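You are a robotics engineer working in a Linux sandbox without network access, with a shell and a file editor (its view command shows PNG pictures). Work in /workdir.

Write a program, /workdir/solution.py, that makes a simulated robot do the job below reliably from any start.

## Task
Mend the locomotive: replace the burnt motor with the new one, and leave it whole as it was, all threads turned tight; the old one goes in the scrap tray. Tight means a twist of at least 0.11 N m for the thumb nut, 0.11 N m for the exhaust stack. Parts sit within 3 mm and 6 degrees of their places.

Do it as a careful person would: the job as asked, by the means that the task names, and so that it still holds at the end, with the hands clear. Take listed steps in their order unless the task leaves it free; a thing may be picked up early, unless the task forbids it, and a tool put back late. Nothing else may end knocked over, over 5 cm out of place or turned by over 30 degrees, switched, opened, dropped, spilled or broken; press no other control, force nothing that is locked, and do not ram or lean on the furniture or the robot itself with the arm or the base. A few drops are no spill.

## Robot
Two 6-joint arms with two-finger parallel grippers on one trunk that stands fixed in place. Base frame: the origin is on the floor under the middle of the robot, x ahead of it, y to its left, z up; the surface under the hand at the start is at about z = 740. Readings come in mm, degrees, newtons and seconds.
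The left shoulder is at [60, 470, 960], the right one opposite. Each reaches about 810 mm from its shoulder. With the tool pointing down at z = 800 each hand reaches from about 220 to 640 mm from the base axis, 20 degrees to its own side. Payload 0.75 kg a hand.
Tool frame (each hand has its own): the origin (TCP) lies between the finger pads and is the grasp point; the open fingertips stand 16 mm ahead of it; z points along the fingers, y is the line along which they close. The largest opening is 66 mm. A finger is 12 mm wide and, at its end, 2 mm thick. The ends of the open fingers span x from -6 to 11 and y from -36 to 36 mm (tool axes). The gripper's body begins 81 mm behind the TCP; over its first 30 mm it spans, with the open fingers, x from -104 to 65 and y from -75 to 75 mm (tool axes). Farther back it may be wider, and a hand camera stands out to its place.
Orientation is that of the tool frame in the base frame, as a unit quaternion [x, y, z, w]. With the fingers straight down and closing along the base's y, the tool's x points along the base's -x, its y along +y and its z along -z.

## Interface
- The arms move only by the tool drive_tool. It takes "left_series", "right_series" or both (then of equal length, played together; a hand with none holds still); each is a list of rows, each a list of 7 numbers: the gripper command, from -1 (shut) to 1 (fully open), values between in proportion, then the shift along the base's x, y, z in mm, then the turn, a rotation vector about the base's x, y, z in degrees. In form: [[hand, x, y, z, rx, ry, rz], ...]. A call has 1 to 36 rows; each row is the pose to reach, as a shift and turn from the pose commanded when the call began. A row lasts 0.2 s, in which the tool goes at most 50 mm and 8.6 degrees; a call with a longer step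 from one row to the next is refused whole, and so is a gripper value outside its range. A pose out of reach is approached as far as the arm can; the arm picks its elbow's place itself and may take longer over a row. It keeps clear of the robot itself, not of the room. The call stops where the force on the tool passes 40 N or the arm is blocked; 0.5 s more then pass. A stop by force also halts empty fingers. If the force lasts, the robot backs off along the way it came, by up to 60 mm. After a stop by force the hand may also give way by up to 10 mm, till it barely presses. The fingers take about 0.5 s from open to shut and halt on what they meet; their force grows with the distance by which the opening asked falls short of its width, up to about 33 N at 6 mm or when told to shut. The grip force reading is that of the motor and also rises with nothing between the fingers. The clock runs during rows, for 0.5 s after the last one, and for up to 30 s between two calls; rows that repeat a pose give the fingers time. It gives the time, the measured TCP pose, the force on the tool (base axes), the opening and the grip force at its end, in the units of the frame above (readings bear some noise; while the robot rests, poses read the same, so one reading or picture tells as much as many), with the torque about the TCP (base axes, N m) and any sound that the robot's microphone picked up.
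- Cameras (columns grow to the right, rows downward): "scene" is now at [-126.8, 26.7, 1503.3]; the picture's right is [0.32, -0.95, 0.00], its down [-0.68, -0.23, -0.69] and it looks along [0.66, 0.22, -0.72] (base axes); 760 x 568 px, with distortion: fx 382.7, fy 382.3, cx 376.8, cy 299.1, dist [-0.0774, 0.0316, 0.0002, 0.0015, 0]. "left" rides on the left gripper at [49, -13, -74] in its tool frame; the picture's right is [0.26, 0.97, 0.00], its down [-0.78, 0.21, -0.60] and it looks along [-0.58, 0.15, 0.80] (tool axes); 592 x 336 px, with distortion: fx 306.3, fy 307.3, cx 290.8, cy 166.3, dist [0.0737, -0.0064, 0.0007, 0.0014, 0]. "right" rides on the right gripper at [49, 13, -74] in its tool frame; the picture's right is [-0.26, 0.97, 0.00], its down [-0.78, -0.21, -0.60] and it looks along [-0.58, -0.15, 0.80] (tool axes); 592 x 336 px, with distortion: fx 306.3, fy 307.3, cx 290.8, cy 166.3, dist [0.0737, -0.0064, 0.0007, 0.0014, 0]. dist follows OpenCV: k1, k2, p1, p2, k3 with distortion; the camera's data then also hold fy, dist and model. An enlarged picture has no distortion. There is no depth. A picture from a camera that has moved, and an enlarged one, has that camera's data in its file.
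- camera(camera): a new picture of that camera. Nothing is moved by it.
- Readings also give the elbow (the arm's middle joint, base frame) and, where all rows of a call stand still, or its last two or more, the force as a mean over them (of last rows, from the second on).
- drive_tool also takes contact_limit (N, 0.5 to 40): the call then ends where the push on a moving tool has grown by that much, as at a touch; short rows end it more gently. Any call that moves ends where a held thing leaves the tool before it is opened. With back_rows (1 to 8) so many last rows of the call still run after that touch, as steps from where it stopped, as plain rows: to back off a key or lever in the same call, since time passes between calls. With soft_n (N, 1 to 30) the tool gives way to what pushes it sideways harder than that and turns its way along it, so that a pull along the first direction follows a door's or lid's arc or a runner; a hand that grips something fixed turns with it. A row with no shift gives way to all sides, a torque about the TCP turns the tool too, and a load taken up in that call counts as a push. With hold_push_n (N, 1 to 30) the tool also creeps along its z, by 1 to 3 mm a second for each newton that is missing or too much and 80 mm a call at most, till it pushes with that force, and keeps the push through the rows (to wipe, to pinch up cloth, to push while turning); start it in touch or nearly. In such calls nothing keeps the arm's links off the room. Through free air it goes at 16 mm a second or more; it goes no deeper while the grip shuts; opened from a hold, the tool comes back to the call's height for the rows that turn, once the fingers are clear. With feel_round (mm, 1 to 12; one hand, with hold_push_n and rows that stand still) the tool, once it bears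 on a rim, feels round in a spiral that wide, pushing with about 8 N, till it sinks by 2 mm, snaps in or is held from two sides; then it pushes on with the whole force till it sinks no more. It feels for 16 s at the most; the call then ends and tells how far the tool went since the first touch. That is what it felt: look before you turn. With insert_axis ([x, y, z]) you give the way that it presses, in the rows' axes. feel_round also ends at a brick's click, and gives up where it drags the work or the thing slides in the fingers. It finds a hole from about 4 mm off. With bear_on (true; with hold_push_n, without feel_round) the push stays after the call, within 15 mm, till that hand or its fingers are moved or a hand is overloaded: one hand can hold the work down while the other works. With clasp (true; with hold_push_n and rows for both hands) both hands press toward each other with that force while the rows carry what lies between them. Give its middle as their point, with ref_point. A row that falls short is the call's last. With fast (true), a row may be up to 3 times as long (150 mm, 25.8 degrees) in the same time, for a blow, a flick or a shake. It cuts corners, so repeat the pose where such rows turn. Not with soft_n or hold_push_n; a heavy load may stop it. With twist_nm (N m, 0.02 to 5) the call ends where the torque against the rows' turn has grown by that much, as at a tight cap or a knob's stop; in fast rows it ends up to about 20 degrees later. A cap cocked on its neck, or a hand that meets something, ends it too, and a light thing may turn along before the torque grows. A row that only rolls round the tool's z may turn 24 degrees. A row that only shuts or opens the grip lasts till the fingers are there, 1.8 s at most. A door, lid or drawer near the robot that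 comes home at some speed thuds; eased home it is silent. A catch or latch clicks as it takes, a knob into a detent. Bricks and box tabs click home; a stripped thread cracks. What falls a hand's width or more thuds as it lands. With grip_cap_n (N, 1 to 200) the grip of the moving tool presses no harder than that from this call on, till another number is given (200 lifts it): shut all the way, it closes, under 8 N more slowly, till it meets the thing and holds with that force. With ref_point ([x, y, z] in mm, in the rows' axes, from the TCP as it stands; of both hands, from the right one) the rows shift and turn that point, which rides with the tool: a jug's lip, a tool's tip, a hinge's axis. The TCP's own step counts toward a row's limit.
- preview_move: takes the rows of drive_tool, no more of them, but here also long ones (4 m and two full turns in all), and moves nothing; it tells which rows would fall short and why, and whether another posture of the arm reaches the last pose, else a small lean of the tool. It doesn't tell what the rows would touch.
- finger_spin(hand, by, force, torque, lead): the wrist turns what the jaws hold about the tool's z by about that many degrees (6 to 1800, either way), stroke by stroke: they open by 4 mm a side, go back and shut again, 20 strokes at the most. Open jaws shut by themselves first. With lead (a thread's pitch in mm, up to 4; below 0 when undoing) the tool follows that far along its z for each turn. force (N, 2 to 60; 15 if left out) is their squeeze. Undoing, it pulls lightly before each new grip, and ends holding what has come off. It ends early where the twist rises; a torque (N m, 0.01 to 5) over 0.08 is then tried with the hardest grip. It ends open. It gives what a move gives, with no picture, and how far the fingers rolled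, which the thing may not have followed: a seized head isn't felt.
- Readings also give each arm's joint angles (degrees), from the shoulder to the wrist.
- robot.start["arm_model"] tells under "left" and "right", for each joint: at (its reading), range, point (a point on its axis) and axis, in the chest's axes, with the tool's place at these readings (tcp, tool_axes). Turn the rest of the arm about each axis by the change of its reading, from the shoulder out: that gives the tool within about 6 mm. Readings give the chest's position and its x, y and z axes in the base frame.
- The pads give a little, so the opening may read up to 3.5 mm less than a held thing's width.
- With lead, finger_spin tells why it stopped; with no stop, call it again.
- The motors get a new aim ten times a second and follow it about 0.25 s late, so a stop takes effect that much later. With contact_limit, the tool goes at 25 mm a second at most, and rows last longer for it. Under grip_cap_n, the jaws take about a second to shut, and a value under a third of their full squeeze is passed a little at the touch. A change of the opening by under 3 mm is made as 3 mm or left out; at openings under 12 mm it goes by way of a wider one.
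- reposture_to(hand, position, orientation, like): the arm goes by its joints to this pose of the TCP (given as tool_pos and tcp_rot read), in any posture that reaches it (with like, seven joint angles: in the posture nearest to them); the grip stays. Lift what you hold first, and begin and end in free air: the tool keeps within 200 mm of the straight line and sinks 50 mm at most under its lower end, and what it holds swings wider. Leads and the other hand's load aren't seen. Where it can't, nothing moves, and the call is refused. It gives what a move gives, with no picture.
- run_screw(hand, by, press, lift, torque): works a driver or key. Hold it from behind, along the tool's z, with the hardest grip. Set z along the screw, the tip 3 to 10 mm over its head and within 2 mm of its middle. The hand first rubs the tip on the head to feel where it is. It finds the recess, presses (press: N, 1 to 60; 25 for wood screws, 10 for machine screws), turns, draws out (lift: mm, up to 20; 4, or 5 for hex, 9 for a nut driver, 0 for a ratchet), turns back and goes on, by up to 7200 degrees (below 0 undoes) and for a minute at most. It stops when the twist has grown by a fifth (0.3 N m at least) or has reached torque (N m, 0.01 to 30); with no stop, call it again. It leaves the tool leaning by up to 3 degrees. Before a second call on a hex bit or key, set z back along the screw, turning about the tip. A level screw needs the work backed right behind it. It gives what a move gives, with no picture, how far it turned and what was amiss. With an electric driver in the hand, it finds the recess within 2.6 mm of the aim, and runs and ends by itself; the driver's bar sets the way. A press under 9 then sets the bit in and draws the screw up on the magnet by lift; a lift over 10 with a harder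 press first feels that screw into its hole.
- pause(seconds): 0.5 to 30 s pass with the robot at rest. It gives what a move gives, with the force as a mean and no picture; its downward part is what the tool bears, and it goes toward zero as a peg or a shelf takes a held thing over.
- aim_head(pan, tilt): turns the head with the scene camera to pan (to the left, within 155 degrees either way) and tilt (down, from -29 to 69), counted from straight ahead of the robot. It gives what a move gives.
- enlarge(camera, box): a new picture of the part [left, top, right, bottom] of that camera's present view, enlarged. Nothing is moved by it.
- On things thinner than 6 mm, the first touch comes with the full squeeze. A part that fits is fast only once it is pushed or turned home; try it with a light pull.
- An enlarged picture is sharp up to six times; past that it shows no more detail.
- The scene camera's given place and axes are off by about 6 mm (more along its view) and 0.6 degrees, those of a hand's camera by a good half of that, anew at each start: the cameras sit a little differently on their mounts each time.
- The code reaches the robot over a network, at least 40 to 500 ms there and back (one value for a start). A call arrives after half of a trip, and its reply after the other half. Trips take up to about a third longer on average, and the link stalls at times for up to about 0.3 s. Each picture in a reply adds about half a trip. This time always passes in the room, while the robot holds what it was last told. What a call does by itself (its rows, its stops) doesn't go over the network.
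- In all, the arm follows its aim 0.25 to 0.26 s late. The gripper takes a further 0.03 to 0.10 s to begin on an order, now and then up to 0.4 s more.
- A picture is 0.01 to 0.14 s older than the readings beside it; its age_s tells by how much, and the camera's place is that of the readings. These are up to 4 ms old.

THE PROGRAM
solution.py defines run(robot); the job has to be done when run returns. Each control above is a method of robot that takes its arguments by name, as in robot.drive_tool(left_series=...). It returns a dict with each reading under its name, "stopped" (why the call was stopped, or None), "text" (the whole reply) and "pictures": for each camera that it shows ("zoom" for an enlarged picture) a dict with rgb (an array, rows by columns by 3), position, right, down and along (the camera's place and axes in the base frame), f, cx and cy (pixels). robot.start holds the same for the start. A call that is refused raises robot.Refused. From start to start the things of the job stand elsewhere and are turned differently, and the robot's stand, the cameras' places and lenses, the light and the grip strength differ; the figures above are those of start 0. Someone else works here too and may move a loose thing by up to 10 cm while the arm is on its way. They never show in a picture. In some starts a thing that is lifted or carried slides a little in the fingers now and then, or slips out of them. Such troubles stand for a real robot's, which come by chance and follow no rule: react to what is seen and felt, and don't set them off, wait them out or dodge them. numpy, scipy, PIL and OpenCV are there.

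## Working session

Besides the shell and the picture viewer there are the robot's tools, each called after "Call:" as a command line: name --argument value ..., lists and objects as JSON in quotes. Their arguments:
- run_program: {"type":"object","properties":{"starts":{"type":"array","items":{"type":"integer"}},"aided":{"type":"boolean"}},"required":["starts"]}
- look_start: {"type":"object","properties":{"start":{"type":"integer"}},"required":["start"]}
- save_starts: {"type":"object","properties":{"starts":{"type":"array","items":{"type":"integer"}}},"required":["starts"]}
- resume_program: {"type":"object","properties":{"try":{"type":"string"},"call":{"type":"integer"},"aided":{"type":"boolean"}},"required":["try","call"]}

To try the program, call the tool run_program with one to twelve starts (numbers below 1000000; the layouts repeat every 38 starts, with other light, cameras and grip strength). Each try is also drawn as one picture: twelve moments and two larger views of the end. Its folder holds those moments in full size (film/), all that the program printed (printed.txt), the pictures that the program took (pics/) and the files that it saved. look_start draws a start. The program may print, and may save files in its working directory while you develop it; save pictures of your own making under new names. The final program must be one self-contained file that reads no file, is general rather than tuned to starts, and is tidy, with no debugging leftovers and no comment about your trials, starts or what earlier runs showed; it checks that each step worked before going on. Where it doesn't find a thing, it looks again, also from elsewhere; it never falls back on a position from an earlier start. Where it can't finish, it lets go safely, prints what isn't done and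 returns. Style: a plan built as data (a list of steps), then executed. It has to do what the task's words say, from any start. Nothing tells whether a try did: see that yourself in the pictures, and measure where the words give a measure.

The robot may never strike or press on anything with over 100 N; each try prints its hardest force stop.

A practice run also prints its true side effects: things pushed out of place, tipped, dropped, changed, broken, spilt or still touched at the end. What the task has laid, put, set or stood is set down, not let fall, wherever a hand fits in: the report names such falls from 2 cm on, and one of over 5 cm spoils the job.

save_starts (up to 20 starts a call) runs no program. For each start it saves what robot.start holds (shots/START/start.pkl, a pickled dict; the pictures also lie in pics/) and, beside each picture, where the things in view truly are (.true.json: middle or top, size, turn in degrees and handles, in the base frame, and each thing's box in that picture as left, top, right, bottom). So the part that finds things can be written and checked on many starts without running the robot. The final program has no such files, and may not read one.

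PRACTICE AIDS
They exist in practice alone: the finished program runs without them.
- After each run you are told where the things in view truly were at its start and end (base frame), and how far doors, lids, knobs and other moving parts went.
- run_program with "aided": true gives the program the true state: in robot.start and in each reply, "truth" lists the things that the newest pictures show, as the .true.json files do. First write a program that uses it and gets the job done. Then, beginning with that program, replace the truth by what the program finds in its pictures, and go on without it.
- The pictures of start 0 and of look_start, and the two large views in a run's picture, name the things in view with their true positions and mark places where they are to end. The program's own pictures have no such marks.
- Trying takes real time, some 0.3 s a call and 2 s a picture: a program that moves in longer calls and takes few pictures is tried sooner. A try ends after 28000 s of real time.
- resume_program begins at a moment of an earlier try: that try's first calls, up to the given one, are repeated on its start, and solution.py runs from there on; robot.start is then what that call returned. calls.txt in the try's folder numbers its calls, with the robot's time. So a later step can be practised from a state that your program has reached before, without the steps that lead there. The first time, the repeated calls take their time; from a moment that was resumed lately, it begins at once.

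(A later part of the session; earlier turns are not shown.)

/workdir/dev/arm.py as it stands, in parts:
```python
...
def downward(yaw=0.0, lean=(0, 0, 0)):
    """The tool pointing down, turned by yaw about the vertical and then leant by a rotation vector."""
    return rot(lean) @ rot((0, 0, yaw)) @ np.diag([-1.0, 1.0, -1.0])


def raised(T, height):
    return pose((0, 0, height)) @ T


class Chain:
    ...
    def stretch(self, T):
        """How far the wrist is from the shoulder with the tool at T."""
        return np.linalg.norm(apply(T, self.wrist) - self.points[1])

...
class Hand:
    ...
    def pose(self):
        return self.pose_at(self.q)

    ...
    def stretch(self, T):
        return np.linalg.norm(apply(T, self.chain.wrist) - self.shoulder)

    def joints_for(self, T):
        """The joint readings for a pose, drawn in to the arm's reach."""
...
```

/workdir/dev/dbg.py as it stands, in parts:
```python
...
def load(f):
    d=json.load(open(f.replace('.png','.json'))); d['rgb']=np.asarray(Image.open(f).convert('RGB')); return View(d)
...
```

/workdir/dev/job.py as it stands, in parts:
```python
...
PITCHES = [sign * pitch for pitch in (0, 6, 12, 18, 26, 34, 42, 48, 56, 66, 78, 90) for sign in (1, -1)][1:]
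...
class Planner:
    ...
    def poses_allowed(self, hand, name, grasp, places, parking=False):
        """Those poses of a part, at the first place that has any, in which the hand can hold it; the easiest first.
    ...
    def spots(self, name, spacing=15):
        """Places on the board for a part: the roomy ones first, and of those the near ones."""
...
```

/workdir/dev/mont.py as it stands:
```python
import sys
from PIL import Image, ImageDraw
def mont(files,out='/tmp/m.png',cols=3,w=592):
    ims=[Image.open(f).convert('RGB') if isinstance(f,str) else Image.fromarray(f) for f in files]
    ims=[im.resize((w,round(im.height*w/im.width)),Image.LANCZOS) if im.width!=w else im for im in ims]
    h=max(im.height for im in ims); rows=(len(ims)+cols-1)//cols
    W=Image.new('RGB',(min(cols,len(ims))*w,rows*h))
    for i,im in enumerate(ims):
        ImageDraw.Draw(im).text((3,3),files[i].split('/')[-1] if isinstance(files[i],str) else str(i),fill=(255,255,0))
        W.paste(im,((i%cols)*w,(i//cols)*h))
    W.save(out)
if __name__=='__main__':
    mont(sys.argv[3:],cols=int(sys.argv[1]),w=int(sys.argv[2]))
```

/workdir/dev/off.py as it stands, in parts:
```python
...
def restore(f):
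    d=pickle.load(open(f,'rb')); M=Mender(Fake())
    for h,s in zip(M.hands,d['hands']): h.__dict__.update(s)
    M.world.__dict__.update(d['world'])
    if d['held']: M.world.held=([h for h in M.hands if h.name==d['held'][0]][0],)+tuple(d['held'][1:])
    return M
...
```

```bash
cd /workdir; cat dev/harness.py dev/build.py dev/off.py dev/sol_harness.py dev/t_plan.py dev/dbg.py; cat solution.py; ls runs | tail -30
```

```text
"""dev harness: logging, overlays, checkpoints"""
import sys, time, pickle, os, traceback, inspect
sys.path.insert(0,'/workdir/dev')
import numpy as np, cv2
import world as W, job as J, arm as A
from job import *
from dbg import draw
np.set_printoptions(precision=1,suppress=True,linewidth=200)
OUT=open('out.txt','w'); T0=time.time(); DRV=[]
def say(*a): print(*a,file=OUT,flush=True)
NAMES={'locomotive cab':'cab','engine bonnet':'bonnet','exhaust stack':'stack','locomotive chassis':'chassis','scrap tray':'tray','locomotive project board':'board'}
class Counter:
    def __init__(s,robot): s.r=robot; s.n=0; s.start=robot.start; s.Refused=robot.Refused; s.last=robot.start; s.truth={}; s.C=None; s.note(robot.start)
    def note(s,r):
        s.fresh=[]
        for t in r.get('truth') or []:
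            if 'centre' in t:
                k=NAMES.get(t['name'],t['name']); s.truth[k]=t; s.fresh.append(k)
                if k=='chassis' and s.C is None: s.C=np.array(t['centre'])*(1,1,0)
    def __getattr__(s,name):
        def f(**kw):
            r=getattr(s.r,name)(**kw); s.n+=1; s.note(r)
            if 'left_tool_pos' in r: s.last=r
            if r.get('stopped'): say('   STOP',s.n,name,r['stopped'][:260])
            snd=[l for l in r.get('text','').split('\n') if 'sound' in l.lower() or 'heard' in l.lower()]
            if snd: say('   SOUND',s.n,snd)
            return r
        return f
    def tell(s,*keys):
        return '; '.join('%s %s y%d t%d'%(k,np.array(t['centre'])-s.C,t['yaw'],t['tilt']) for k,t in s.truth.items() if any(x in k for x in keys) and s.C is not None)
VERBOSE=False; R=None; SAVE=True; CNT=[0]
_match=W.match
def match(view,things,names,pivot,sigma,**o):
    F=_match(view,things,names,pivot,sigma,**o)
    st=[f.function for f in inspect.stack(0)[1:4]]
    if 'search' in st[:2]: return F
    tag='loco' if 'chassis' in names else str(sorted(names)[0])
    if st[0]=='follow_loco' and F.score>.45 and np.abs(F.x).max()<.5: return F
    if st[0]!='confirm' or st[1]=='check_fitted' or F.score<.42 or np.abs(F.x[:2]).max()>4:
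        say('   %d %s/%s %s x'%(R.n,st[1],st[0],tag),F.x,'s%.2f n%d'%(F.score,F.count))
    if SAVE and (st[0]!='confirm' or st[1]=='check_fitted' or F.score<.5):
        B=[(sh,F.motion@T if k in names else T) for k,(sh,T) in things.items()]
        im=draw(view,B,[i for i,k in enumerate(things) if k in names],k=1,text='%d %s %.2f'%(R.n,tag,F.score)); CNT[0]+=1
        os.makedirs('ov',exist_ok=True); cv2.imwrite('ov/%04d_%d_%s.jpg'%(R.n,CNT[0]%10,tag.replace(' ','')),im[...,::-1])
    return F
W.match=match
def wrap(cls,name,post):
    f=getattr(cls,name)
    def g(s,*a,**k):
        n0=R.n; r=f(s,*a,**k); post(s,r,n0,*a,**k); return r
    g.__name__=name; setattr(cls,name,g)
def tilt(T): return np.degrees(np.arcsin(T[:2,2]))
wrap(Hand,'ease',lambda h,r,n0,goal,point,*a,**k: (R.n>n0+2 or inspect.stack(0)[2].function=='seat') and say('   %d ease x%d miss'%(R.n,R.n-n0),apply(h.pose,point)-goal))
wrap(Hand,'plumb',lambda h,r,n0,goal,point,*a,**k: inspect.stack(0)[2].function in ('seat','comes_off') and say('   %d plumb x%d miss'%(R.n,R.n-n0),apply(h.pose,point)-goal))
wrap(Hand,'set_gap',lambda h,r,n0,gap: gap==0 and say('   %d shut gap %.1f pad'%(R.n,h.gap),apply(h.pose,PAD),'tilt',tilt(h.pose)))
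wrap(Hand,'roll',lambda h,r,n0,*a,**k: h.grip<-.9 and say('   %d rolled to %.0f gap %.1f pad'%(R.n,h.q[5],h.gap),apply(h.pose,PAD),'tilt',tilt(h.pose),'M %.2f'%h.torque))
def _pressed(h,r,n0,*a,**k):
    held=M.world.held
    say('   %d press'%R.n,a,k,'foot',(h.pose@held[2])[:3,3] if held else apply(h.pose,PAD),'F',r[h.name+'_contact_force'],'|',' / '.join(l for l in r['text'].split('\n') if not l.startswith(("left joints","right joints",'left_','right_','chest','head','truth','time')))[:300])
wrap(Hand,'press',_pressed)
wrap(Planner,'transfer',lambda p,r,n0,name,*a,**k: r and say('   plan',name,r[0].name,'pitch %.0f'%np.degrees(np.arccos(-r[1][2,2])),'J6',[round(r[0].joints_for(T@r[1])[5]) for T in r[2:]],'stretch',[round(r[0].stretch(T@r[1])) for T in r[2:]],'to',r[3][:3,3],'lean',tilt(r[2]@r[1]),tilt(r[3]@r[1])))
wrap(Planner,'screwing',lambda p,r,n0,name: say('   screwing',name,r[0].name,'lean %.1f'%np.degrees(np.arccos(min(1,-r[1][2,2]))),'stretch %.0f'%r[0].stretch(pose(PARTS[name].place)@r[1])))
wrap(Planner,'viewpoint',lambda p,r,n0,h,T,t: say('   viewpoint',(r-T)[:2,3]))
GOAL=[None]; _steer=Hand.steer
def steer(h,goal,point,*a):
    GOAL[0]=(np.array(goal),np.array(point)); _steer(h,goal,point,*a); GOAL[0]=None
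Hand.steer=steer
_drive=Hand.drive
def drive(h,rows,slack,**o):
    q0,s0=h.q.copy(),h.slack.copy()
    try: return _drive(h,rows,slack,**o)
    finally: DRV.append(dict(n=R.n,hand=h.name,q0=q0,s0=s0,q1=h.q.copy(),rows=np.array(rows),slack=np.array(slack),opt=o,by=inspect.stack(0)[2].function,held=M.world.held[1] if M.world.held else None,grip=h.grip,s1=h.slack.copy(),F=R.last[h.name+'_contact_force'],M=R.last[h.name+'_moment'],T=h.pose,gap=h.gap,rest=h.command()[1],t=R.last['time'],goal=GOAL[0]))
Hand.drive=drive
A.print=J.print=lambda *a: (say('!!',R.n,*a),say(''.join(traceback.format_exc(limit=-4).splitlines(True)[1:-1:3])),save('t%d'%R.n))
def _over(w,r,n0): h,name,g=w.held; say('   %d hangs at'%R.n,offset(pose(PARTS[name].place),h.pose@g))
wrap(World,'sight_over_place',_over)
wrap(World,'height_over_place',lambda w,r,n0,*a: say('   %d over place %.1f'%(R.n,r)))
def save(tag):
    w=M.world
    d=dict(n=R.n,C=R.C,hands=[{k:v for k,v in h.__dict__.items() if k!='robot'} for h in M.hands],world={k:v for k,v in w.__dict__.items() if k not in('robot','hands','held')},held=w.held and (w.held[0].name,)+w.held[1:],
           extra={k:v for k,v in M.__dict__.items() if k not in ('hands','world','planner')})
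    pickle.dump(d,open(tag+'.pkl','wb')); say('== saved',tag,'call',R.n,'t',R.last['time'],'real %.0f'%(time.time()-T0)); pickle.dump(DRV,open('drv.pkl','wb'))
def begin(robot,state=None):
    global R,M
    R=Counter(robot)
    if state:
        d=pickle.load(open(state,'rb'))
        if 'arm_model' not in R.start: R.start={**pickle.load(open('/workdir/shots/11/start.pkl','rb')),**R.start}
    M=Mender(R)
    if state:
        R.n=d['n']; R.C=d['C']
        for h,s in zip(M.hands,d['hands']): h.__dict__.update({'last_read':s['q'],**s})
        M.world.__dict__.update(d['world']); M.__dict__.update(d['extra'])
        if d['held']: M.world.held=([h for h in M.hands if h.name==d['held'][0]][0],)+tuple(d['held'][1:])
    return R,M
def steps(first,last):
    for k in range(first,last):
        action,name=J.PLAN[k]; say('STEP',k,action.__name__,name)
        M.perform(action,name)
        say('   at',M.world.at[name][:3,3] if name in M.world.at else None,'| true',R.tell(name.split()[-1] if 'motor' not in name else name)); save('s%d'%k)
def guarded(f):
    def run(robot):
        try: f(robot)
        except Exception: say(traceback.format_exc(limit=-5)); save('fail')
    return run
def breakaway(name):
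    "undo a little, logging the torque; then tighten again"
    hand,grasp=M.planner.screwing(name); M.grip_thread(hand,name,grasp,STROKE-20); out=[]; r0=hand.rolled
    for a in [3]*8+[6]*6+[15]*8:
        M.stroke(hand,name,-a); out.append('%.0f:%.2f'%(r0-hand.rolled,-hand.torque))
    say('   BREAKAWAY',name,' '.join(out)); M.withdraw(hand,name); M.rest(); M.perform(Mender.screw_on,name)
"""concatenate the modules into one file"""
import re,sys
HEAD='''"""Mend the locomotive: take it apart, scrap the burnt motor, fit the new one and put all back with the threads tight.

Things are found by fitting the edges of simple solid models to the cameras' pictures. The same fits correct the arms'
readings, and a model of the joints' friction lets the soft arms be steered to a fraction of a millimetre.
PLAN, at the end, lists the steps. Units are mm, degrees, N and N m.
"""
import copy
import itertools
import math
from dataclasses import dataclass

import cv2
import numpy as np
from scipy.spatial import ConvexHull
from scipy.spatial.transform import Rotation
'''
out=HEAD
for m in ('vis','parts','arm','world','job'):
    s=open('/workdir/dev/%s.py'%m).read()
    out+='\n\n'+s[s.index('# ------'):].rstrip()+'\n'
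open(sys.argv[1] if len(sys.argv)>1 else '/workdir/solution.py','w').write(out)
"""offline: load a checkpoint without a robot"""
import pickle, sys, time
from job import *
from dbg import draw
from mont import mont
np.set_printoptions(precision=2,suppress=True,linewidth=200)
class Fake:
    Refused=ValueError
    def __init__(s,n=11): s.start=pickle.load(open('/workdir/shots/%d/start.pkl'%n,'rb'))
def restore(f):
    d=pickle.load(open(f,'rb')); M=Mender(Fake())
    for h,s in zip(M.hands,d['hands']): h.__dict__.update(s)
    M.world.__dict__.update(d['world'])
    if d['held']: M.world.held=([h for h in M.hands if h.name==d['held'][0]][0],)+tuple(d['held'][1:])
    return M
def overlay(view,things,names,F,k=2):
    B=[(sh,F.motion@T if n in names else T) for n,(sh,T) in things.items()]
    return draw(view,B,[i for i,n in enumerate(things) if n in names],k=k,text='%.2f'%F.score)
import sys; sys.path.insert(0,'/workdir/dev')
from harness import *
@guarded
def run(robot):
    J.ATTEMPTS=3
    R,M=begin(robot); steps(0,15)
"""offline: plan the whole job for each known layout"""
from off import *
import json, glob
def world_for(n):
    M=Mender(Fake(n)); tr={t['name']:t for f in glob.glob('/workdir/shots/%d/pics/*.true.json'%n) for t in (lambda d: d if isinstance(d,list) else d.get('things',d))(json.load(open(f))) if 'centre' in t}
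    C=next(np.add(tr[k]['centre'],d) for k,d in (('locomotive chassis',0),('engine bonnet',(0,28,0)),('scrap tray',(-50,290,0)),('locomotive project board',(35,0,0)),('locomotive cab',(0,-68,0))) if k in tr)*(1.,1,0)
    for h in M.hands: h.frame=pose(C); h.q=h.joints_for(M.rest_pose(h))
    w=M.world; w.at['tray']=pose((50,-290,752)); m=tr.get('new motor',{'centre':C+(0,250,774),'tilt':0}); c=np.array(m['centre'])-C
    w.at['new motor']=pose((c[0],c[1],752)) if m['tilt']<45 else pose(c,rot((0,0,m['yaw']))@rot((0,90,0)))@pose((0,0,-22.5))
    return M,C
def tell(r):
    h,g,a,b=r; return '%s%+d(%d,%d)'%(h.name[0],round(math.degrees(math.atan2(-(g[:3,:3].T@(0,0,1))[0],-g[2,2])*-1)),h.joints_for(a@g)[5],h.joints_for(b@g)[5])
def plan_all(M):
    w,p=M.world,M.planner; out=[]
    try:
      for act,name in PLAN[1:]:
        part=PARTS[name]; k=act.__name__; s=''; t=time.time()
        if k=='set_aside' and part.thread:
            h,g=p.screwing(name); end=p.spot_for(h,name,rolled(g,-STROKE)); s='%s~%.1f'%(h.name[0],np.degrees(np.arccos(min(1,-g[2,2]))))
        else:
            sp=p.spots(name) if k=='set_aside' else [w.at['tray']@pose((0,0,4))] if k=='scrap' else [pose(part.place)]
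            f=(lambda T:p.onto_stud(name,T)) if k=='screw_on' else (lambda T:p.transfer(name,T,sp))
            for _ in range(3):
                r=f(w.at[name])
                if r: break
                r=p.stopover(name,f); w.at[name]=r[3]; s+='VIA '+tell(r)+'@%d,%d '%tuple(r[3][:2,3]); r=None
            s+=tell(r) if k!='screw_on' else ''; end=r[3]
        if k=='set_aside': s+='@%d,%d'%tuple(end[:2,3])+('LYING' if end[2,2]<.9 else '')
        (w.fitted.discard if k in('scrap','set_aside') else w.fitted.add)(name)
        if time.time()-t>3: s+=' [%.0fs]'%(time.time()-t)
        w.at[name]=end; out.append(name[:2]+' '+s) if s else 0
    except Exception as e: out.append('FAIL %s %s %r'%(name,s,e))
    return ' | '.join(out)
if __name__=='__main__':
  for n in map(int,sys.argv[1:]):
    M,C=world_for(n); t=time.time(); s=plan_all(M)
    print(n,C[:2],'%.0fs'%(time.time()-t),s,flush=True)
import json, pickle, cv2, numpy as np
from PIL import Image
from vis import *
from mont import mont
np.set_printoptions(precision=2,suppress=True,linewidth=200)
def load(f):
    d=json.load(open(f.replace('.png','.json'))); d['rgb']=np.asarray(Image.open(f).convert('RGB')); return View(d)
def draw(view,bodies,wanted,k=2,gamma=0.7,text=''):
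    im=cv2.resize((255*(view.rgb/255.)**gamma).astype('uint8'),None,fx=k,fy=k,interpolation=cv2.INTER_CUBIC)
    P,n,s,_=outline(view,bodies,wanted,3)
    if len(P):
        u=view.project(P); g,q=search_edges(view,u,n,s,2)
        for a,gg,qq in zip(u,g,q):
            c=(0,255,255) if qq>0.3 and abs(gg)<0.8 else (255,0,255)
            cv2.circle(im,tuple(np.round(((a+.5)*k-.5)*8).astype(int)),6,c,-1,cv2.LINE_AA,3)
    cv2.putText(im,text,(40,22),0,0.7,(255,255,0),2)
    return im
def calls(run):
    """(picture file, last readings) in order"""
    import glob
    d=pickle.load(open(run+'/log.pkl','rb'))
    files=sorted(f for f in glob.glob(run+'/pics/*.png') if '/000_' not in f)
    out=[]; last=d['start']
    for name,kw,r,cmd,pics in d['log']:
        if 'left_tool_pos' in r: last=r
        if pics: out.append((kw['camera'],last,r))
    files=files[-len(out):] if out else []
    return [(f,)+o for f,o in zip(files,out)]
def shots(n):
    import glob
    S=pickle.load(open(glob.glob('/workdir/runs/%03d_*/shots.pkl'%n)[0],'rb'))
    for s in S: s['view']=View(s['pic']); s['view'].pose=s['pose']
    return S
def ortho(v,z,xr,yr,k=6,g=.7):
    xs=np.arange(xr[1],xr[0],-1/k); ys=np.arange(yr[1],yr[0],-1/k)
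    P=np.stack([*np.meshgrid(xs,ys,indexing='ij'),np.full((len(xs),len(ys)),z)],-1)
    u=v.project(P).astype(np.float32); im=cv2.remap((255*(v.rgb/255.)**g).astype('uint8'),u[...,0],u[...,1],cv2.INTER_CUBIC)
    for y in range(int(yr[0])//10*10+10,int(yr[1]),10):
        c=int((yr[1]-y)*k); im[::4,c]=(0,255,255); cv2.putText(im,str(y),(c+2,im.shape[0]-5),0,.4,(255,255,0),1)
    for x in range(int(xr[0])//10*10+10,int(xr[1]),10):
        r=int((xr[1]-x)*k); im[r,::4]=(0,255,255); cv2.putText(im,str(x),(2,r-2),0,.4,(255,255,0),1)
    return im
import sys; sys.path.insert(0,'/workdir/dev')
from harness import *
@guarded
def run(robot):
    J.ATTEMPTS=4; R,M=begin(robot); steps(0,12); breakaway('rear nut'); steps(12,14); breakaway('stack'); steps(14,15)
046_start1
047_start1
047_start12
047_start13
047_start5
048_start0
048_start1
048_start12
048_start13
048_start2
048_start4
049_start0
049_start1
049_start12
049_start13
049_start2
049_start4
050_start1
050_start12
050_start13
050_start16
050_start17
050_start19
050_start2
050_start3
050_start5
050_start6
050_start7
050_start8
start11.pkl
```

```bash
cd /workdir; grep -n -B14 -A22 '^!!' runs/050_start6/out.txt | cut -c1-200 | head -80; grep -h "sight_loose\|take/sight" runs/050_start*/out.txt | awk '{print}' | head -5
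```

```text
417-   1172 g/sight_over_place loco x [ 0. -0. -0. -0.  0. -0.] s0.50 n1562
418-   1172 sight_over_place/sight stack x [-0.4  0.  -0.3 -0.   0.   0. ] s0.75 n67
419-   1172 hangs at [-0.2  1.2 21.1  0.3  0.1  0.1]
420-   1178 ease x6 miss [0.4 0.6 1.4]
421-   1182 plumb x4 miss [0.2 0.4 0.7]
422-   1183 press (4,) {} foot [  0.8 -86.4 858.1] F [1.9, 2.1, 10.5] | 
423-   1184 rolled to 147 gap 14.8 pad [  1.4 -86.1 868.7] tilt [-0.  -0.6] M 0.13
424-   1190 take_bearings/sight_loco loco x [-0.5 -0.6  0.8  0.2 -0.4 -0.3] s0.51 n243
425-   1199 shut gap 14.8 pad [ -0.1 -86.4 870.8] tilt [-0.8 -0.2]
426-   1200 rolled to 147 gap 14.8 pad [  0.  -87.4 869.9] tilt [-0.3 -0.9] M 0.14
427-   1207 take_bearings/sight_loco loco x [ 0.1 -0.1 -1.5  0.   0.1  0. ] s0.56 n237
428-   1215 shut gap 14.4 pad [ -0.1 -86.5 870.5] tilt [-0.3  0.1]
429-   1216 rolled to 148 gap 14.4 pad [ -0.3 -86.7 869.7] tilt [ 0.6 -0.5] M 0.15
430-   1223 take_bearings/sight_loco loco x [-0.1 -0.1 -0.3  0.1  0.  -0.1] s0.56 n237
431:!! 1224 Trouble with the stack: the hand is held off its aim.
432-  File "/workdir/dev/job.py", line 332, in grip_thread
433-  File "/workdir/dev/job.py", line 228, in take
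434-  File "/workdir/dev/harness.py", line 50, in g
435-  File "/workdir/dev/arm.py", line 285, in ease
436-
437-== saved t1224 call 1224 t 1664.5 real 2817
438-   screwing stack right lean 1.0 stretch 552
439-   1234 take_bearings/sight_loco loco x [-1.   0.2  0.2 -0.  -0.4 -0. ] s0.51 n252
440-   1237 ease x3 miss [-0.1  0.1 -1.2]
441-   1244 shut gap 14.8 pad [  0.1 -86.5 869.6] tilt [-0.2  0.3]
442-   1245 rolled to 147 gap 14.8 pad [  0.6 -87.9 868.6] tilt [ 0.4 -0.3] M 0.10
443-   1252 take_bearings/sight_loco loco x [ 0.9  0.1 -0.1  0.2  0.1  0.2] s0.58 n230
444-   1261 shut gap 14.8 pad [ -0.1 -86.8 869.7] tilt [-0.1  0.6]
445-   STOP 1262 drive_tool stopped in row 15 (right hand): the torque grew by the amount asked; the commanded pose is now the measured one
446-   1263 rolled to 78 gap 14.8 pad [  0.4 -87.  869. ] tilt [2.  0.4] M 0.03
447-   1270 take_bearings/sight_loco loco x [-0.1  0.1 -0.1 -0.1  0.1  0. ] s0.56 n244
448-   1278 shut gap 14.0 pad [ -1.2 -86.9 866.5] tilt [-1.1 -0.7]
449-   1279 rolled to -154 gap 14.0 pad [ -1.2 -86.8 866.5] tilt [-1.2 -0.7] M 0.36
450-   at [  0.  -86.1 856. ] | true stack [ -1. -86. 872.] y40 t0
451-== saved s13 call 1288 t 1762.4 real 2950
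452-   screwing stack right lean 1.0 stretch 552
453-   1291 take_bearings/sight_loco loco x [-0.7 -0.7 -0.3  0.   0.3  0.2] s0.61 n220
    T = world.sight_loose(hand, hand.view(), name, T)
    T = world.sight_loose(hand, hand.view(), name, T)
    T = world.sight_loose(hand, hand.view(), name, T)
    T = world.sight_loose(hand, hand.view(), name, T)
    T = world.sight_loose(hand, hand.view(), name, T)
```

```bash
cd /workdir; for r in runs/050_start*; do echo $r; grep -h '^!!' $r/out.txt | cut -c1-150; tail -1 $r/out.txt | cut -c1-100; done; nproc; free -g; df -h /workdir | tail -1; du -sh runs
```

```text
runs/050_start1
!! 494 Trouble with the front nut: stopped in row 8 (left hand): the held thing left the tool; the commanded pose is now the measured one.
== saved s14 call 1437 t 2293.6 real 3644
runs/050_start12
== saved s14 call 1357 t 1927.0 real 3201
runs/050_start13
== saved s14 call 1370 t 2006.6 real 3436
runs/050_start16
!! 203 Trouble with the bonnet: no hand can move the bonnet.
!! 207 Trouble with the bonnet: no hand can move the bonnet.
!! 622 Trouble with the new motor: the new motor is not where it was.
!! 635 Trouble with the new motor: no hand can move the new motor.
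!! 638 Trouble with the new motor: no hand can move the new motor.
!! 641 Trouble with the new motor: no hand can move the new motor.
== saved fail call 641 t 1094.6 real 2375
runs/050_start17
!! 586 Trouble with the new motor: the new motor is not where it was.
!! 597 Trouble with the new motor: the new motor is not where it was.
!! 608 Trouble with the new motor: the new motor is not where it was.
!! 619 Trouble with the new motor: the new motor is not where it was.
== saved fail call 619 t 1203.5 real 2117
runs/050_start19
== saved s14 call 1416 t 2212.1 real 3510
runs/050_start2
== saved s14 call 1330 t 1883.8 real 3185
runs/050_start3
== saved s14 call 1439 t 2127.0 real 3384
runs/050_start5
!! 614 Trouble with the ballast: the ballast is not where it was.
== saved s14 call 1416 t 2039.8 real 3578
runs/050_start6
!! 1224 Trouble with the stack: the hand is held off its aim.
== saved s14 call 1411 t 1924.0 real 3213
runs/050_start7
!! 826 Trouble with the rear nut: the rear nut is not where it was.
== saved s14 call 1390 t 1848.4 real 3141
runs/050_start8
!! 604 Trouble with the ballast: stopped in row 3 (right hand): the held thing left the tool; the commanded pose is now the measured one.
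== saved s14 call 1379 t 1965.3 real 3320
2
               total        used        free      shared  buff/cache   available
Mem:               3           0           3           0           0           3
Swap:              0           0           0
/dev/vda        252G   14G   68G  18% /
13G	runs
```

```bash
cd /workdir; cat > /tmp/d.py <<'E'
import pickle,numpy as np
np.set_printoptions(precision=2,suppress=True,linewidth=200)
D=pickle.load(open('runs/050_start6/drv.pkl','rb'))
for d in D:
    if 1208<=d['n']<=1226:
        print(d['n'],d['by'],len(d['rows']),'last',d['rows'][-1],'q',d['q1'],'pos',d['T'][:3,3],'F',d['F'],'gap',d['gap'], d['goal'] and d['goal'][0])
E
python /tmp/d.py; grep -n "^12[12][0-9]" runs/050_start6/calls.txt | cut -c1-200 | head -30; ls runs/050_start6; cat runs/050_start6/printed.txt | head
```

```text
1208 steer 2 last [-2.26 -1.76 -4.67 -0.   -0.    0.  ] q [  44.18   40.6    54.65    4.96   85.73 -157.07] pos [ -2.3  -86.75 921.39] F [5.6, 5.7, 3.2] gap 41.6 [  0.   -86.1  910.15]
1209 steer 2 last [-1.17  0.15 -7.41  0.    0.    0.  ] q [  44.3    40.61   55.9     4.97   84.41 -157.07] pos [ -3.42 -86.24 914.69] F [6.1, 5.3, 2.3] gap 41.6 [  0.   -86.1  903.61]
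1210 steer 3 last [ 3.89 -4.42 -9.13 -0.   -0.    0.  ] q [  44.29   40.6    57.51    5.03   82.8  -157.09] pos [ -4.23 -86.93 906.48] F [4.8, 4.7, 2.0] gap 41.6 [  0.   -86.1  897.07]
1211 steer 3 last [ 0.71 -0.33 -9.39 -0.   -0.    0.  ] q [  44.28   40.62   58.46    5.03   81.31 -157.41] pos [ -3.4  -86.18 901.29] F [1.3, 2.5, 1.8] gap 41.6 [  0.   -86.1  890.52]
1212 steer 3 last [-0.04 -1.   -8.52 -0.   -0.    0.  ] q [  44.19   40.86   59.52    5.     80.04 -157.62] pos [ -3.02 -87.15 893.6 ] F [1.8, 1.9, 3.3] gap 41.6 [  0.   -86.1  883.98]
1213 steer 2 last [-2.72  2.39 -6.13  0.    0.    0.  ] q [  44.16   41.04   60.42    5.01   78.91 -157.61] pos [ -3.06 -87.52 887.3 ] F [2.0, 0.8, 2.5] gap 41.6 [  0.   -86.1  877.43]
1214 steer 2 last [-1.08  1.21 -6.39  0.    0.    0.  ] q [  44.19   41.28   61.26    5.03   77.81 -157.59] pos [ -3.5  -87.5  880.79] F [1.7, 0.6, 2.4] gap 41.6 [  0.   -86.1  870.89]
1215 g 1 last [0. 0. 0. 0. 0. 0.] q [  44.2    41.3    61.28    4.94   77.79 -157.63] pos [ -3.38 -87.68 880.52] F [2.1, 0.1, 5.3] gap 14.4 None
1216 roll 18 last [ 1.82 -2.48 -0.24  1.97 -3.69 53.6 ] q [ 44.28  41.17  61.67   3.87  77.39 148.41] pos [ -1.38 -89.97 879.72] F [4.7, 3.5, 6.0] gap 14.4 None
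1218 g 1 last [0. 0. 0. 0. 0. 0.] q [ 44.28  41.17  61.69   3.89  77.61 148.54] pos [ -2.05 -90.49 879.61] F [-7.0, -6.1, -1.2] gap 42.4 None
1219 move 5 last [-0.6  -0.18 57.24  0.77 -0.67  0.72] q [ 44.25  39.06  56.33   3.89  85.05 148.49] pos [ -2.35 -91.3  927.02] F [-0.9, -1.7, -4.4] gap 42.4 None
1220 roll 13 last [ -1.88   2.     0.21  -0.65   5.4  -58.1 ] q [  44.26   38.97   55.79    4.63   85.21 -152.51] pos [ -3.24 -88.23 930.62] F [-2.2, -2.3, -2.3] gap 42.4 None
1221 move 1 last [  0.62   1.49 -13.7   -1.     1.82   4.49] q [  44.28   40.36   54.05    5.3    86.69 -157.48] pos [ -4.41 -85.89 926.7 ] F [-10.5, -9.2, -2.1] gap 42.4 None
1222 move 1 last [ 2.61 -2.69 -0.54 -0.35 -0.28 -1.27] q [  44.24   40.52   53.83    4.73   86.82 -157.32] pos [ -2.56 -87.25 926.36] F [-8.9, -7.8, -1.7] gap 42.4 None
1224 steer 2 last [-1.8  -1.01 -5.86 -0.   -0.   -0.  ] q [  44.23   40.54   54.2     4.72   85.9  -157.3 ] pos [ -1.13 -86.09 924.54] F [2.6, 2.2, 2.3] gap 42.4 [  0.   -86.1  910.12]
1225 g 1 last [0. 0. 0. 0. 0. 0.] q [  44.21   40.55   54.4     4.7    85.81 -157.31] pos [ -1.32 -86.59 923.35] F [2.9, 2.5, 3.7] gap 42.4 None
1226 move 5 last [ 1.11  0.89 49.17  0.13 -0.15  0.8 ] q [  44.18   40.46   45.7     4.76   94.89 -157.09] pos [ -1.95 -87.28 969.82] F [-11.3, -10.4, -4.3] gap 42.4 None
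1210:1210 1643.8 s drive_tool
1211:1211 1645.0 s drive_tool
1212:1212 1646.2 s drive_tool
1213:1213 1647.3 s drive_tool
1214:1214 1648.3 s drive_tool
1215:1215 1649.9 s drive_tool
1216:1216 1654.3 s drive_tool
1217:1217 1655.2 s reposture_to
1218:1218 1656.2 s drive_tool
1219:1219 1657.8 s drive_tool
1220:1220 1661.1 s drive_tool
1221:1221 1662.0 s drive_tool
1222:1222 1662.8 s drive_tool
1223:1223 1662.9 s camera
1224:1224 1664.5 s drive_tool
1225:1225 1665.5 s drive_tool
1226:1226 1667.2 s drive_tool
1227:1227 1673.9 s drive_tool
1228:1228 1674.7 s reposture_to
1229:1229 1674.8 s enlarge
calls.txt
drv.pkl
film
film.png
out.txt
ov
pics
printed.txt
s0.pkl
s1.pkl
s10.pkl
s11.pkl
s12.pkl
s13.pkl
s14.pkl
s2.pkl
s3.pkl
s4.pkl
s5.pkl
s6.pkl
s7.pkl
s8.pkl
s9.pkl
solution.py
t1224.pkl
```

```bash
cd /workdir; sed -n 228p dev/job.py; sed -n 280,286p dev/arm.py; cat > /tmp/d.py <<'E'
import pickle,numpy as np
np.set_printoptions(precision=2,suppress=True,linewidth=200)
D=pickle.load(open('runs/050_start6/drv.pkl','rb'))
for d in D:
    if 1206<=d['n']<=1209 or 1221<=d['n']<=1224:
        print(d['n'],d['by'],'pad',d['T'][:3,:3]@(3.5,0,10)+d['T'][:3,3], d['goal'], 'q0',d['q0'],'s0',d['s0'],'slack',d['slack'],'s1',d['s1'])
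E
python /tmp/d.py
```

```text
        hand.ease(goal, PAD, 1.0, 0.5)
        for tried in range(tries):
            miss = apply(self.pose, point) - goal
            if np.linalg.norm(miss * (1, 1, depth)) < within:
                return
            if np.linalg.norm(miss * (1, 1, 0.3)) > (6 if tried else 12):
                raise Trouble("the hand is held off its aim")
            self.steer(goal, point, depth)
1206 move pad [  0.71 -86.91 914.78] None q0 [  44.09   39.91   54.16    5.02   87.01 -157.6 ] s0 [ 0.28  0.83 -0.49 -0.17  0.12 -0.31] slack [ 0.39  1.11 -0.63 -0.2  -0.33  0.95] s1 [ 0.28  0.81 -0.46 -0.11 -0.12  0.31]
1208 steer pad [  0.88 -85.69 911.35] (array([  0.  , -86.1 , 910.15]), array([ 3.5,  0. , 10. ])) q0 [  44.19   40.49   53.81    4.99   87.04 -157.  ] s0 [ 0.28  0.81 -0.46 -0.18 -0.17  0.31] slack [ 0.32  0.11  1.7  -0.17 -1.62  0.22] s1 [ 0.24  0.1   0.46 -0.11 -0.12  0.15]
1209 steer pad [ -0.23 -85.17 904.65] (array([  0.  , -86.1 , 903.61]), array([ 3.5,  0. , 10. ])) q0 [  44.18   40.6    54.65    4.96   85.73 -157.07] s0 [ 0.24  0.1   0.46 -0.11 -0.12  0.15] slack [ 0.33  0.07  1.93 -0.1  -1.57  0.13] s1 [ 0.28  0.05  0.46 -0.11 -0.12  0.12]
1221 move pad [ -1.29 -84.78 916.63] None q0 [  44.26   38.97   55.79    4.63   85.21 -152.51] s0 [-0.01 -0.76 -0.19 -0.11  0.12 -0.31] slack [-0.18  2.1  -2.65  0.54  2.13 -4.84] s1 [-0.2   0.81 -0.46 -0.11  0.12  0.13]
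1222 move pad [  0.62 -86.23 916.3 ] None q0 [  44.28   40.36   54.05    5.3    86.69 -157.48] s0 [-0.15  0.81 -0.46  0.11  0.12 -0.31] slack [-0.38  0.75 -0.26 -0.34 -0.06  0.74] s1 [-0.28  0.81 -0.46  0.11 -0.12  0.31]
1224 steer pad [  2.13 -85.   914.52] (array([  0.  , -86.1 , 910.12]), array([ 3.5,  0. , 10. ])) q0 [  44.34   40.38   54.05    4.7    86.74 -157.21] s0 [-0.28  0.68 -0.2  -0.11 -0.08  0.31] slack [-0.23  0.24  1.71 -0.1  -1.55  0.25] s1 [-0.21  0.23  0.46 -0.09 -0.12  0.23]
```

```bash
cd /workdir; grep -v "^   [0-9]* \(take\|sight\|ease\|g/\|rolled\|shut\|follow\|calib\)" runs/050_start16/out.txt | cut -c1-190 | sed -n 1,90p
```

```text
STEP 0 get_ready locomotive
   7 get_ready/find_loco loco x [25.3  9.9 -1.9 -0.4  0.2 -0.2] s0.49 n1855
   8 get_ready/find_loco loco x [ 0.  -0.1 -2.2 -0.4  0.2  0. ] s0.49 n1925
   15 get_ready/calibrate -1 x [ 0.3  1.5 -2.1  0.1  0.1  0.2] s0.93 n200
   25 get_ready/calibrate -1 x [ 3.1 -2.6  1.3 -0.1  0.  -0.1] s0.95 n196
   at None | true locomotive leaflet [246.  12. 873.] y-91 t0
== saved s0 call 34 t 57.5 real 113
STEP 1 set_aside cab
   plan cab left pitch 0 J6 [44, 33] stretch [492, 298] to [-93.1 251.1 752. ] lean [0. 0.] [0. 0.]
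   54 press (3,) {} foot [-93.1 250.  752.4] F [1.6, 0.4, 8.4] | 
   at [-94.6 250.6 752. ] | true cab [-95. 245. 804.] y-90 t0
== saved s1 call 63 t 100.4 real 189
STEP 2 set_aside stack
   screwing stack right lean 1.0 stretch 556
   184 plumb x2 miss [-0.4 -0.2  0.2]
   185 height_over_place/sight stack x [ 0.4 -1.1 -0.4  0.4 -0.2 -0. ] s0.59 n130
   185 height_over_place/sight_loco loco x [ 0.5 -0.6  0.6 -0.1  0.  -0. ] s0.45 n99
   185 height_over_place/sight_loco loco x [ 0.5 -0.6  0.6 -0.   0.4 -0.3] s0.53 n147
   185 over place 10.6
   194 press (3,) {} foot [ -92.7 -211.5  753.2] F [-0.2, -1.3, 10.0] | 
   at [ -92.6 -208.8  752. ] | true stack [ -92. -208.  768.] y12 t0
== saved s2 call 203 t 312.5 real 549
STEP 3 set_aside bonnet
!! 203 Trouble with the bonnet: no hand can move the bonnet.
  File "/workdir/dev/job.py", line 512, in perform
  File "/workdir/dev/job.py", line 420, in set_aside
    hand, grasp, start, end = plan or self.planner.stopover(name, plan_from)
    raise Trouble(f"no hand can move the {name}")

== saved t203 call 203 t 312.5 real 622
   207 check_fitted/confirm bonnet x [ 0.3 -0.2 -0.  -0.  -0.   0.1] s0.64 n481
!! 207 Trouble with the bonnet: no hand can move the bonnet.
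  File "/workdir/dev/job.py", line 512, in perform
  File "/workdir/dev/job.py", line 420, in set_aside
    hand, grasp, start, end = plan or self.planner.stopover(name, plan_from)
    raise Trouble(f"no hand can move the {name}")

== saved t207 call 207 t 312.5 real 724
   211 check_fitted/confirm bonnet x [ 0.3 -0.2 -0.  -0.  -0.   0.1] s0.64 n480
   plan bonnet left pitch 6 J6 [138, 134] stretch [538, 352] to [-107.4  118.6  752. ] lean [-0. -6.] [-0. -6.]
   235 press (3,) {} foot [-105.9  119.1  752.2] F [1.1, -1.3, 6.7] | 
   at [-107.5  119.   752. ] | true bonnet [-106.  119.  783.] y-90 t0
== saved s3 call 244 t 431.8 real 835
STEP 4 set_aside rear nut
   screwing rear nut left lean 1.0 stretch 524
   356 plumb x2 miss [-0.2 -0.2 -1.1]
   357 height_over_place/sight rear nut x [ 0.3 -0.5 -0.5  0.  -0.  -0. ] s0.47 n92
   357 height_over_place/sight_loco loco x [-1.1 -0.4  0.  -0.  -0.5 -0.1] s0.61 n276
   357 over place 8.6
   366 press (3,) {} foot [ 24.5 357.6 752.2] F [1.4, -0.9, 4.8] | 
   at [ 23.9 356.9 752. ] | true thumb nut [ 24. 356. 758.] y62 t0
== saved s4 call 375 t 647.1 real 1207
STEP 5 set_aside front nut
   screwing front nut left lean 1.0 stretch 575
   493 plumb x2 miss [-0.9  1.  -3.8]
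   494 height_over_place/sight front nut x [ 0.9 -1.7 -0.8 -0.  -0.   0. ] s0.47 n90
   494 height_over_place/sight_loco loco x [-0.6 -0.4  0.  -0.1 -0.3  0.1] s0.61 n296
   494 over place 5.5
   495 plumb x1 miss [-0.1 -0.3  5.3]
   517 plumb x2 miss [ 0.  -0.8 -3.4]
   518 height_over_place/sight front nut x [ 3.9 -3.5 -1.5 -0.  -0.  -0. ] s0.42 n104
   518 height_over_place/sight_loco loco x [2.2 0.2 1.5 0.5 1.1 0.7] s0.53 n256
   518 over place 3.9
   519 plumb x1 miss [ 0.1 -0.9  3.1]
   536 plumb x2 miss [-0.2 -0.4  0.4]
   537 height_over_place/sight front nut x [ 1.3 -1.2 -0.7  0.   0.  -0. ] s0.53 n86
   537 height_over_place/sight_loco loco x [-1.  -0.5  0.1 -0.  -0.4 -0.1] s0.65 n297
   537 over place 9.8
   547 press (3,) {} foot [-92.9 -89.4 751.6] F [-2.3, 7.8, 9.8] | 
   at [-94.  -91.1 752. ] | true thumb nut [-94. -92. 758.] y13 t0
== saved s5 call 556 t 940.5 real 1737
STEP 6 set_aside ballast
   plan ballast left pitch 0 J6 [141, 121] stretch [542, 480] to [ 78.9 148.2 752. ] lean [0. 0.] [0. 0.]
   578 press (3,) {} foot [ 78.4 148.3 751.8] F [-1.3, 0.7, 7.7] | 
   at [ 76.2 149.7 752. ] | true ballast weight [ 76. 149. 757.] y-90 t0
== saved s6 call 587 t 987.7 real 1825
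STEP 7 scrap burnt motor
   plan burnt motor right pitch 12 J6 [140, -49] stretch [566, 467] to [  49.6 -290.4  756. ] lean [ 0. 12.] [ -0. -12.]
   606 <genexpr>/sight tray x [-0.5 -1.   0.1  0.  -0.  -0.1] s0.86 n70
   606 <genexpr>/sight tray x [-0.5 -1.1  0.1  0.  -0.  -0.1] s0.86 n70
   608 press (3,) {} foot [  50.2 -288.6  754.8] F [-5.2, -5.0, 3.6] | 
   at [  49.6 -290.4  756. ] | true burnt motor [  51. -287.  778.] y90 t0
== saved s7 call 618 t 1040.3 real 1917
STEP 8 put_on new motor
   plan new motor left pitch 0 J6 [-9, -9] stretch [409, 545] to [  0. -14. 779.] lean [-0. -0.] [0. 0.]
   622 <genexpr>/sight new motor x [0. 0. 0. 0. 0. 0.] s0.00 n141
   622 <genexpr>/sight new motor x [-15.4 -34.7   0.1  -0.    0.    0. ] s0.13 n125
!! 622 Trouble with the new motor: the new motor is not where it was.
  File "/workdir/dev/job.py", line 435, in put_on
    self.take(hand, name, start, grasp)
```

```bash
cd /workdir; ls runs/050_start16/film | head -20; python dev/mont.py 2 760 runs/050_start16/film/$(ls runs/050_start16/film | sed -n 6p) runs/050_start16/film/$(ls runs/050_start16/film | sed -n 12p)
```

```text
00_0s.png
01_41s.png
02_76s.png
03_131s.png
04_187s.png
05_261s.png
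06_401s.png
07_549s.png
08_713s.png
09_877s.png
10_1026s.png
11_1157s.png
```

View /tmp/m.png

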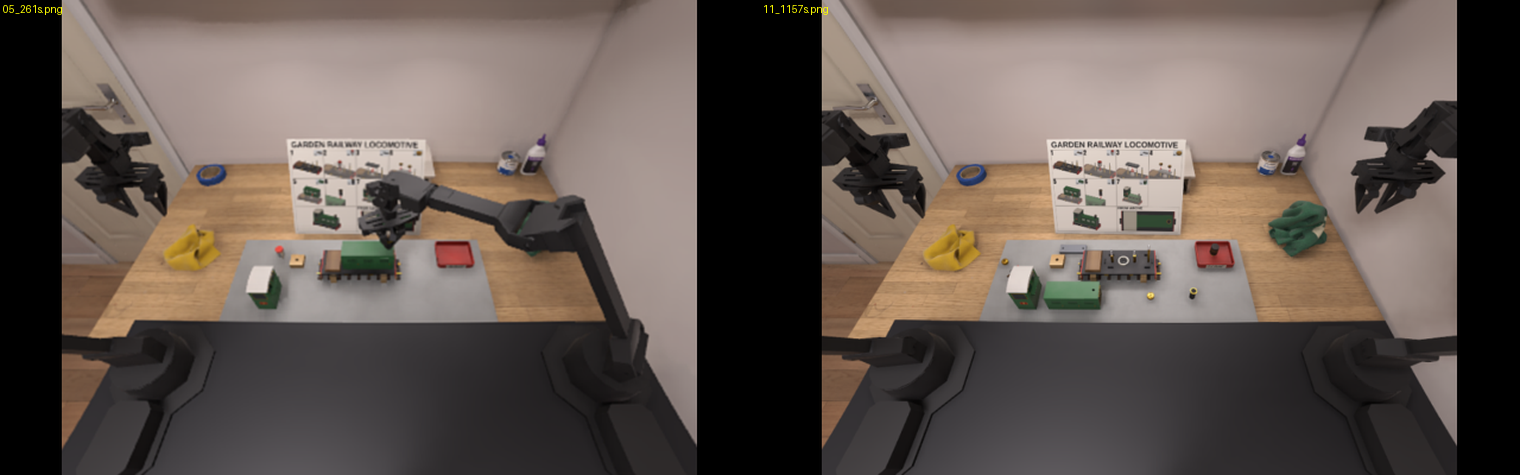

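```bash
cd /workdir/dev; cat > /tmp/d.py <<'E'
import sys; sys.path.insert(0,'/workdir/dev')
from off import *
M=restore('/workdir/runs/050_start16/t203.pkl'); p=M.planner; w=M.world
print({k:v[:3,3] for k,v in w.at.items()})
name='bonnet'; part=PARTS[name]; src=w.at[name]; spots=p.spots(name); print(len(spots),[s[:2,3] for s in spots[:12]])
for pitch in PITCHES[:9]:
  for h in M.hands:
    for spin in part.spins:
        g=pose((0,0,part.hold),downward(spin)@rot((0,pitch,0)))@pose(-PAD)
        t=time.time(); s=p.poses_allowed(h,name,g,[src]); 
        try: q=h.joints_for(src@g)
        except Trouble as e: q=str(e)
        e=s and p.poses_allowed(h,name,g,spots,True)
        print(pitch,h.name,spin,bool(s),q,round(h.stretch(raised(src@g,part.lift))),e and e[0][:2,3],'%.1f'%(time.time()-t))
E
python /tmp/d.py
```

```text
{'bonnet': array([  0. , -28.1, 794. ]), 'rear nut': array([  0.,  18., 834.]), 'front nut': array([  0., -46., 834.]), 'ballast': array([  0., -14., 824.]), 'burnt motor': array([  0., -14., 779.]), 'tray': array([  49.35, -290.3 ,  752.01]), 'new motor': array([ 45.03, 243.77, 752.  ]), 'cab': array([-95.71, 250.74, 751.98]), 'stack': array([ -92.62, -208.79,  752.  ])}
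32 [array([-107.44,  -14.38]), array([-107.44,  -29.15]), array([-107.44,    0.4 ]), array([-107.44,  -43.93]), array([-107.44,   15.18]), array([-107.44,  -58.7 ]), array([-107.44,   29.95]), array([-107.44,  -73.48]), array([-107.44,   44.72]), array([-107.44,   59.5 ]), array([-107.44,  -88.25]), array([-107.44,   74.27])]
0 left 90 True [ 54.69  46.89  58.25  -3.47  75.12 140.94] 576 [] 0.6
0 left -90 True [ 55.13  48.34  55.48  -3.53  76.51 -38.61] 582 [] 0.6
0 right 90 False [ 56.74  63.03  26.5    0.97  89.22 -34.76] 620 [] 0.0
0 right -90 False [ 56.38  59.55  33.36   1.02  85.76 144.87] 614 [] 0.0
6 left 90 True [ 53.3   42.94  65.98   0.51  66.63 138.11] 559 [] 0.6
6 left -90 False [ 56.41  53.63  45.65  -6.93  86.02 -36.95] 599 [] 0.0
6 right 90 False [ 57.85  67.1   19.04  -2.22  97.7  -34.  ] 637 [] 0.0
6 right -90 False [ 55.18  52.65  47.08   4.53  74.01 142.9 ] 596 [] 0.0
-6 left 90 False [ 56.    51.78  49.08  -6.91  84.35 142.74] 593 [] 0.0
-6 left -90 True [ 53.76  44.13  63.61   0.37  67.85 -41.3 ] 565 [] 0.6
-6 right 90 False [ 55.56  54.56  43.24   4.42  75.99 -36.58] 602 [] 0.0
-6 right -90 False [ 57.52  67.06  18.83  -2.2   97.85 145.66] 631 [] 0.0
12 left 90 True [ 51.84  39.72  72.74   5.34  58.72 134.08] 542 [] 0.6
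12 left -90 False [ 57.59  61.02  31.95 -10.12  97.39 -36.41] 615 [] 0.0
12 right 90 False [ 58.89  67.66  19.04  -5.29 102.32 -33.53] 654 [] 0.0
12 right -90 True [ 53.91  47.94  56.86   8.7   64.27 139.77] 578 [] 0.4
-12 left 90 False [ 57.22  58.24  37.12 -10.11  94.9  143.49] 609 [] 0.0
-12 left -90 True [ 52.32  40.69  70.65   5.07  59.84 -45.16] 547 [] 0.6
-12 right 90 True [ 54.31  49.33  53.92   8.48  65.84 -39.56] 584 [] 0.2
-12 right -90 False [ 58.58  67.56  18.84  -5.31 102.51 146.13] 648 [] 0.0
18 left 90 True [ 50.31  37.15  78.75  11.42  51.45 128.54] 524 [] 0.3
18 left -90 False a pose is past a joint's limit 630 [] 0.0
18 right 90 False a pose is past a joint's limit 670 [] 0.0
18 right -90 True [ 52.59  44.39  64.81  13.89  55.6  135.29] 560 [] 0.3
-18 left 90 False [ 58.34  67.88  19.14 -13.54 108.3  142.72] 625 [] 0.0
-18 left -90 True [ 50.81  37.91  76.89  10.98  52.46 -50.49] 530 [] 0.2
-18 right 90 True [ 53.    45.45  62.36  13.51  56.94 -43.86] 566 [] 0.2
-18 right -90 False a pose is past a joint's limit 665 [] 0.0
26 left 90 True [ 48.21  34.68  85.77  22.33  43.06 118.  ] 502 [] 0.3
26 left -90 False a pose is past a joint's limit 650 [] 0.0
26 right 90 False a pose is past a joint's limit 690 [] 0.0
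26 right -90 True [ 50.78  40.99  73.59  23.26  45.51 126.51] 536 [] 0.3
-26 left 90 False a pose is past a joint's limit 645 [] 0.0
-26 left -90 True [ 48.73  35.18  84.18  21.54  43.91 -60.63] 507 [] 0.3
-26 right 90 True [ 51.21  41.71  71.6   22.56  46.61 -52.28] 542 [] 0.2
-26 right -90 False a pose is past a joint's limit 685 [] 0.0
```

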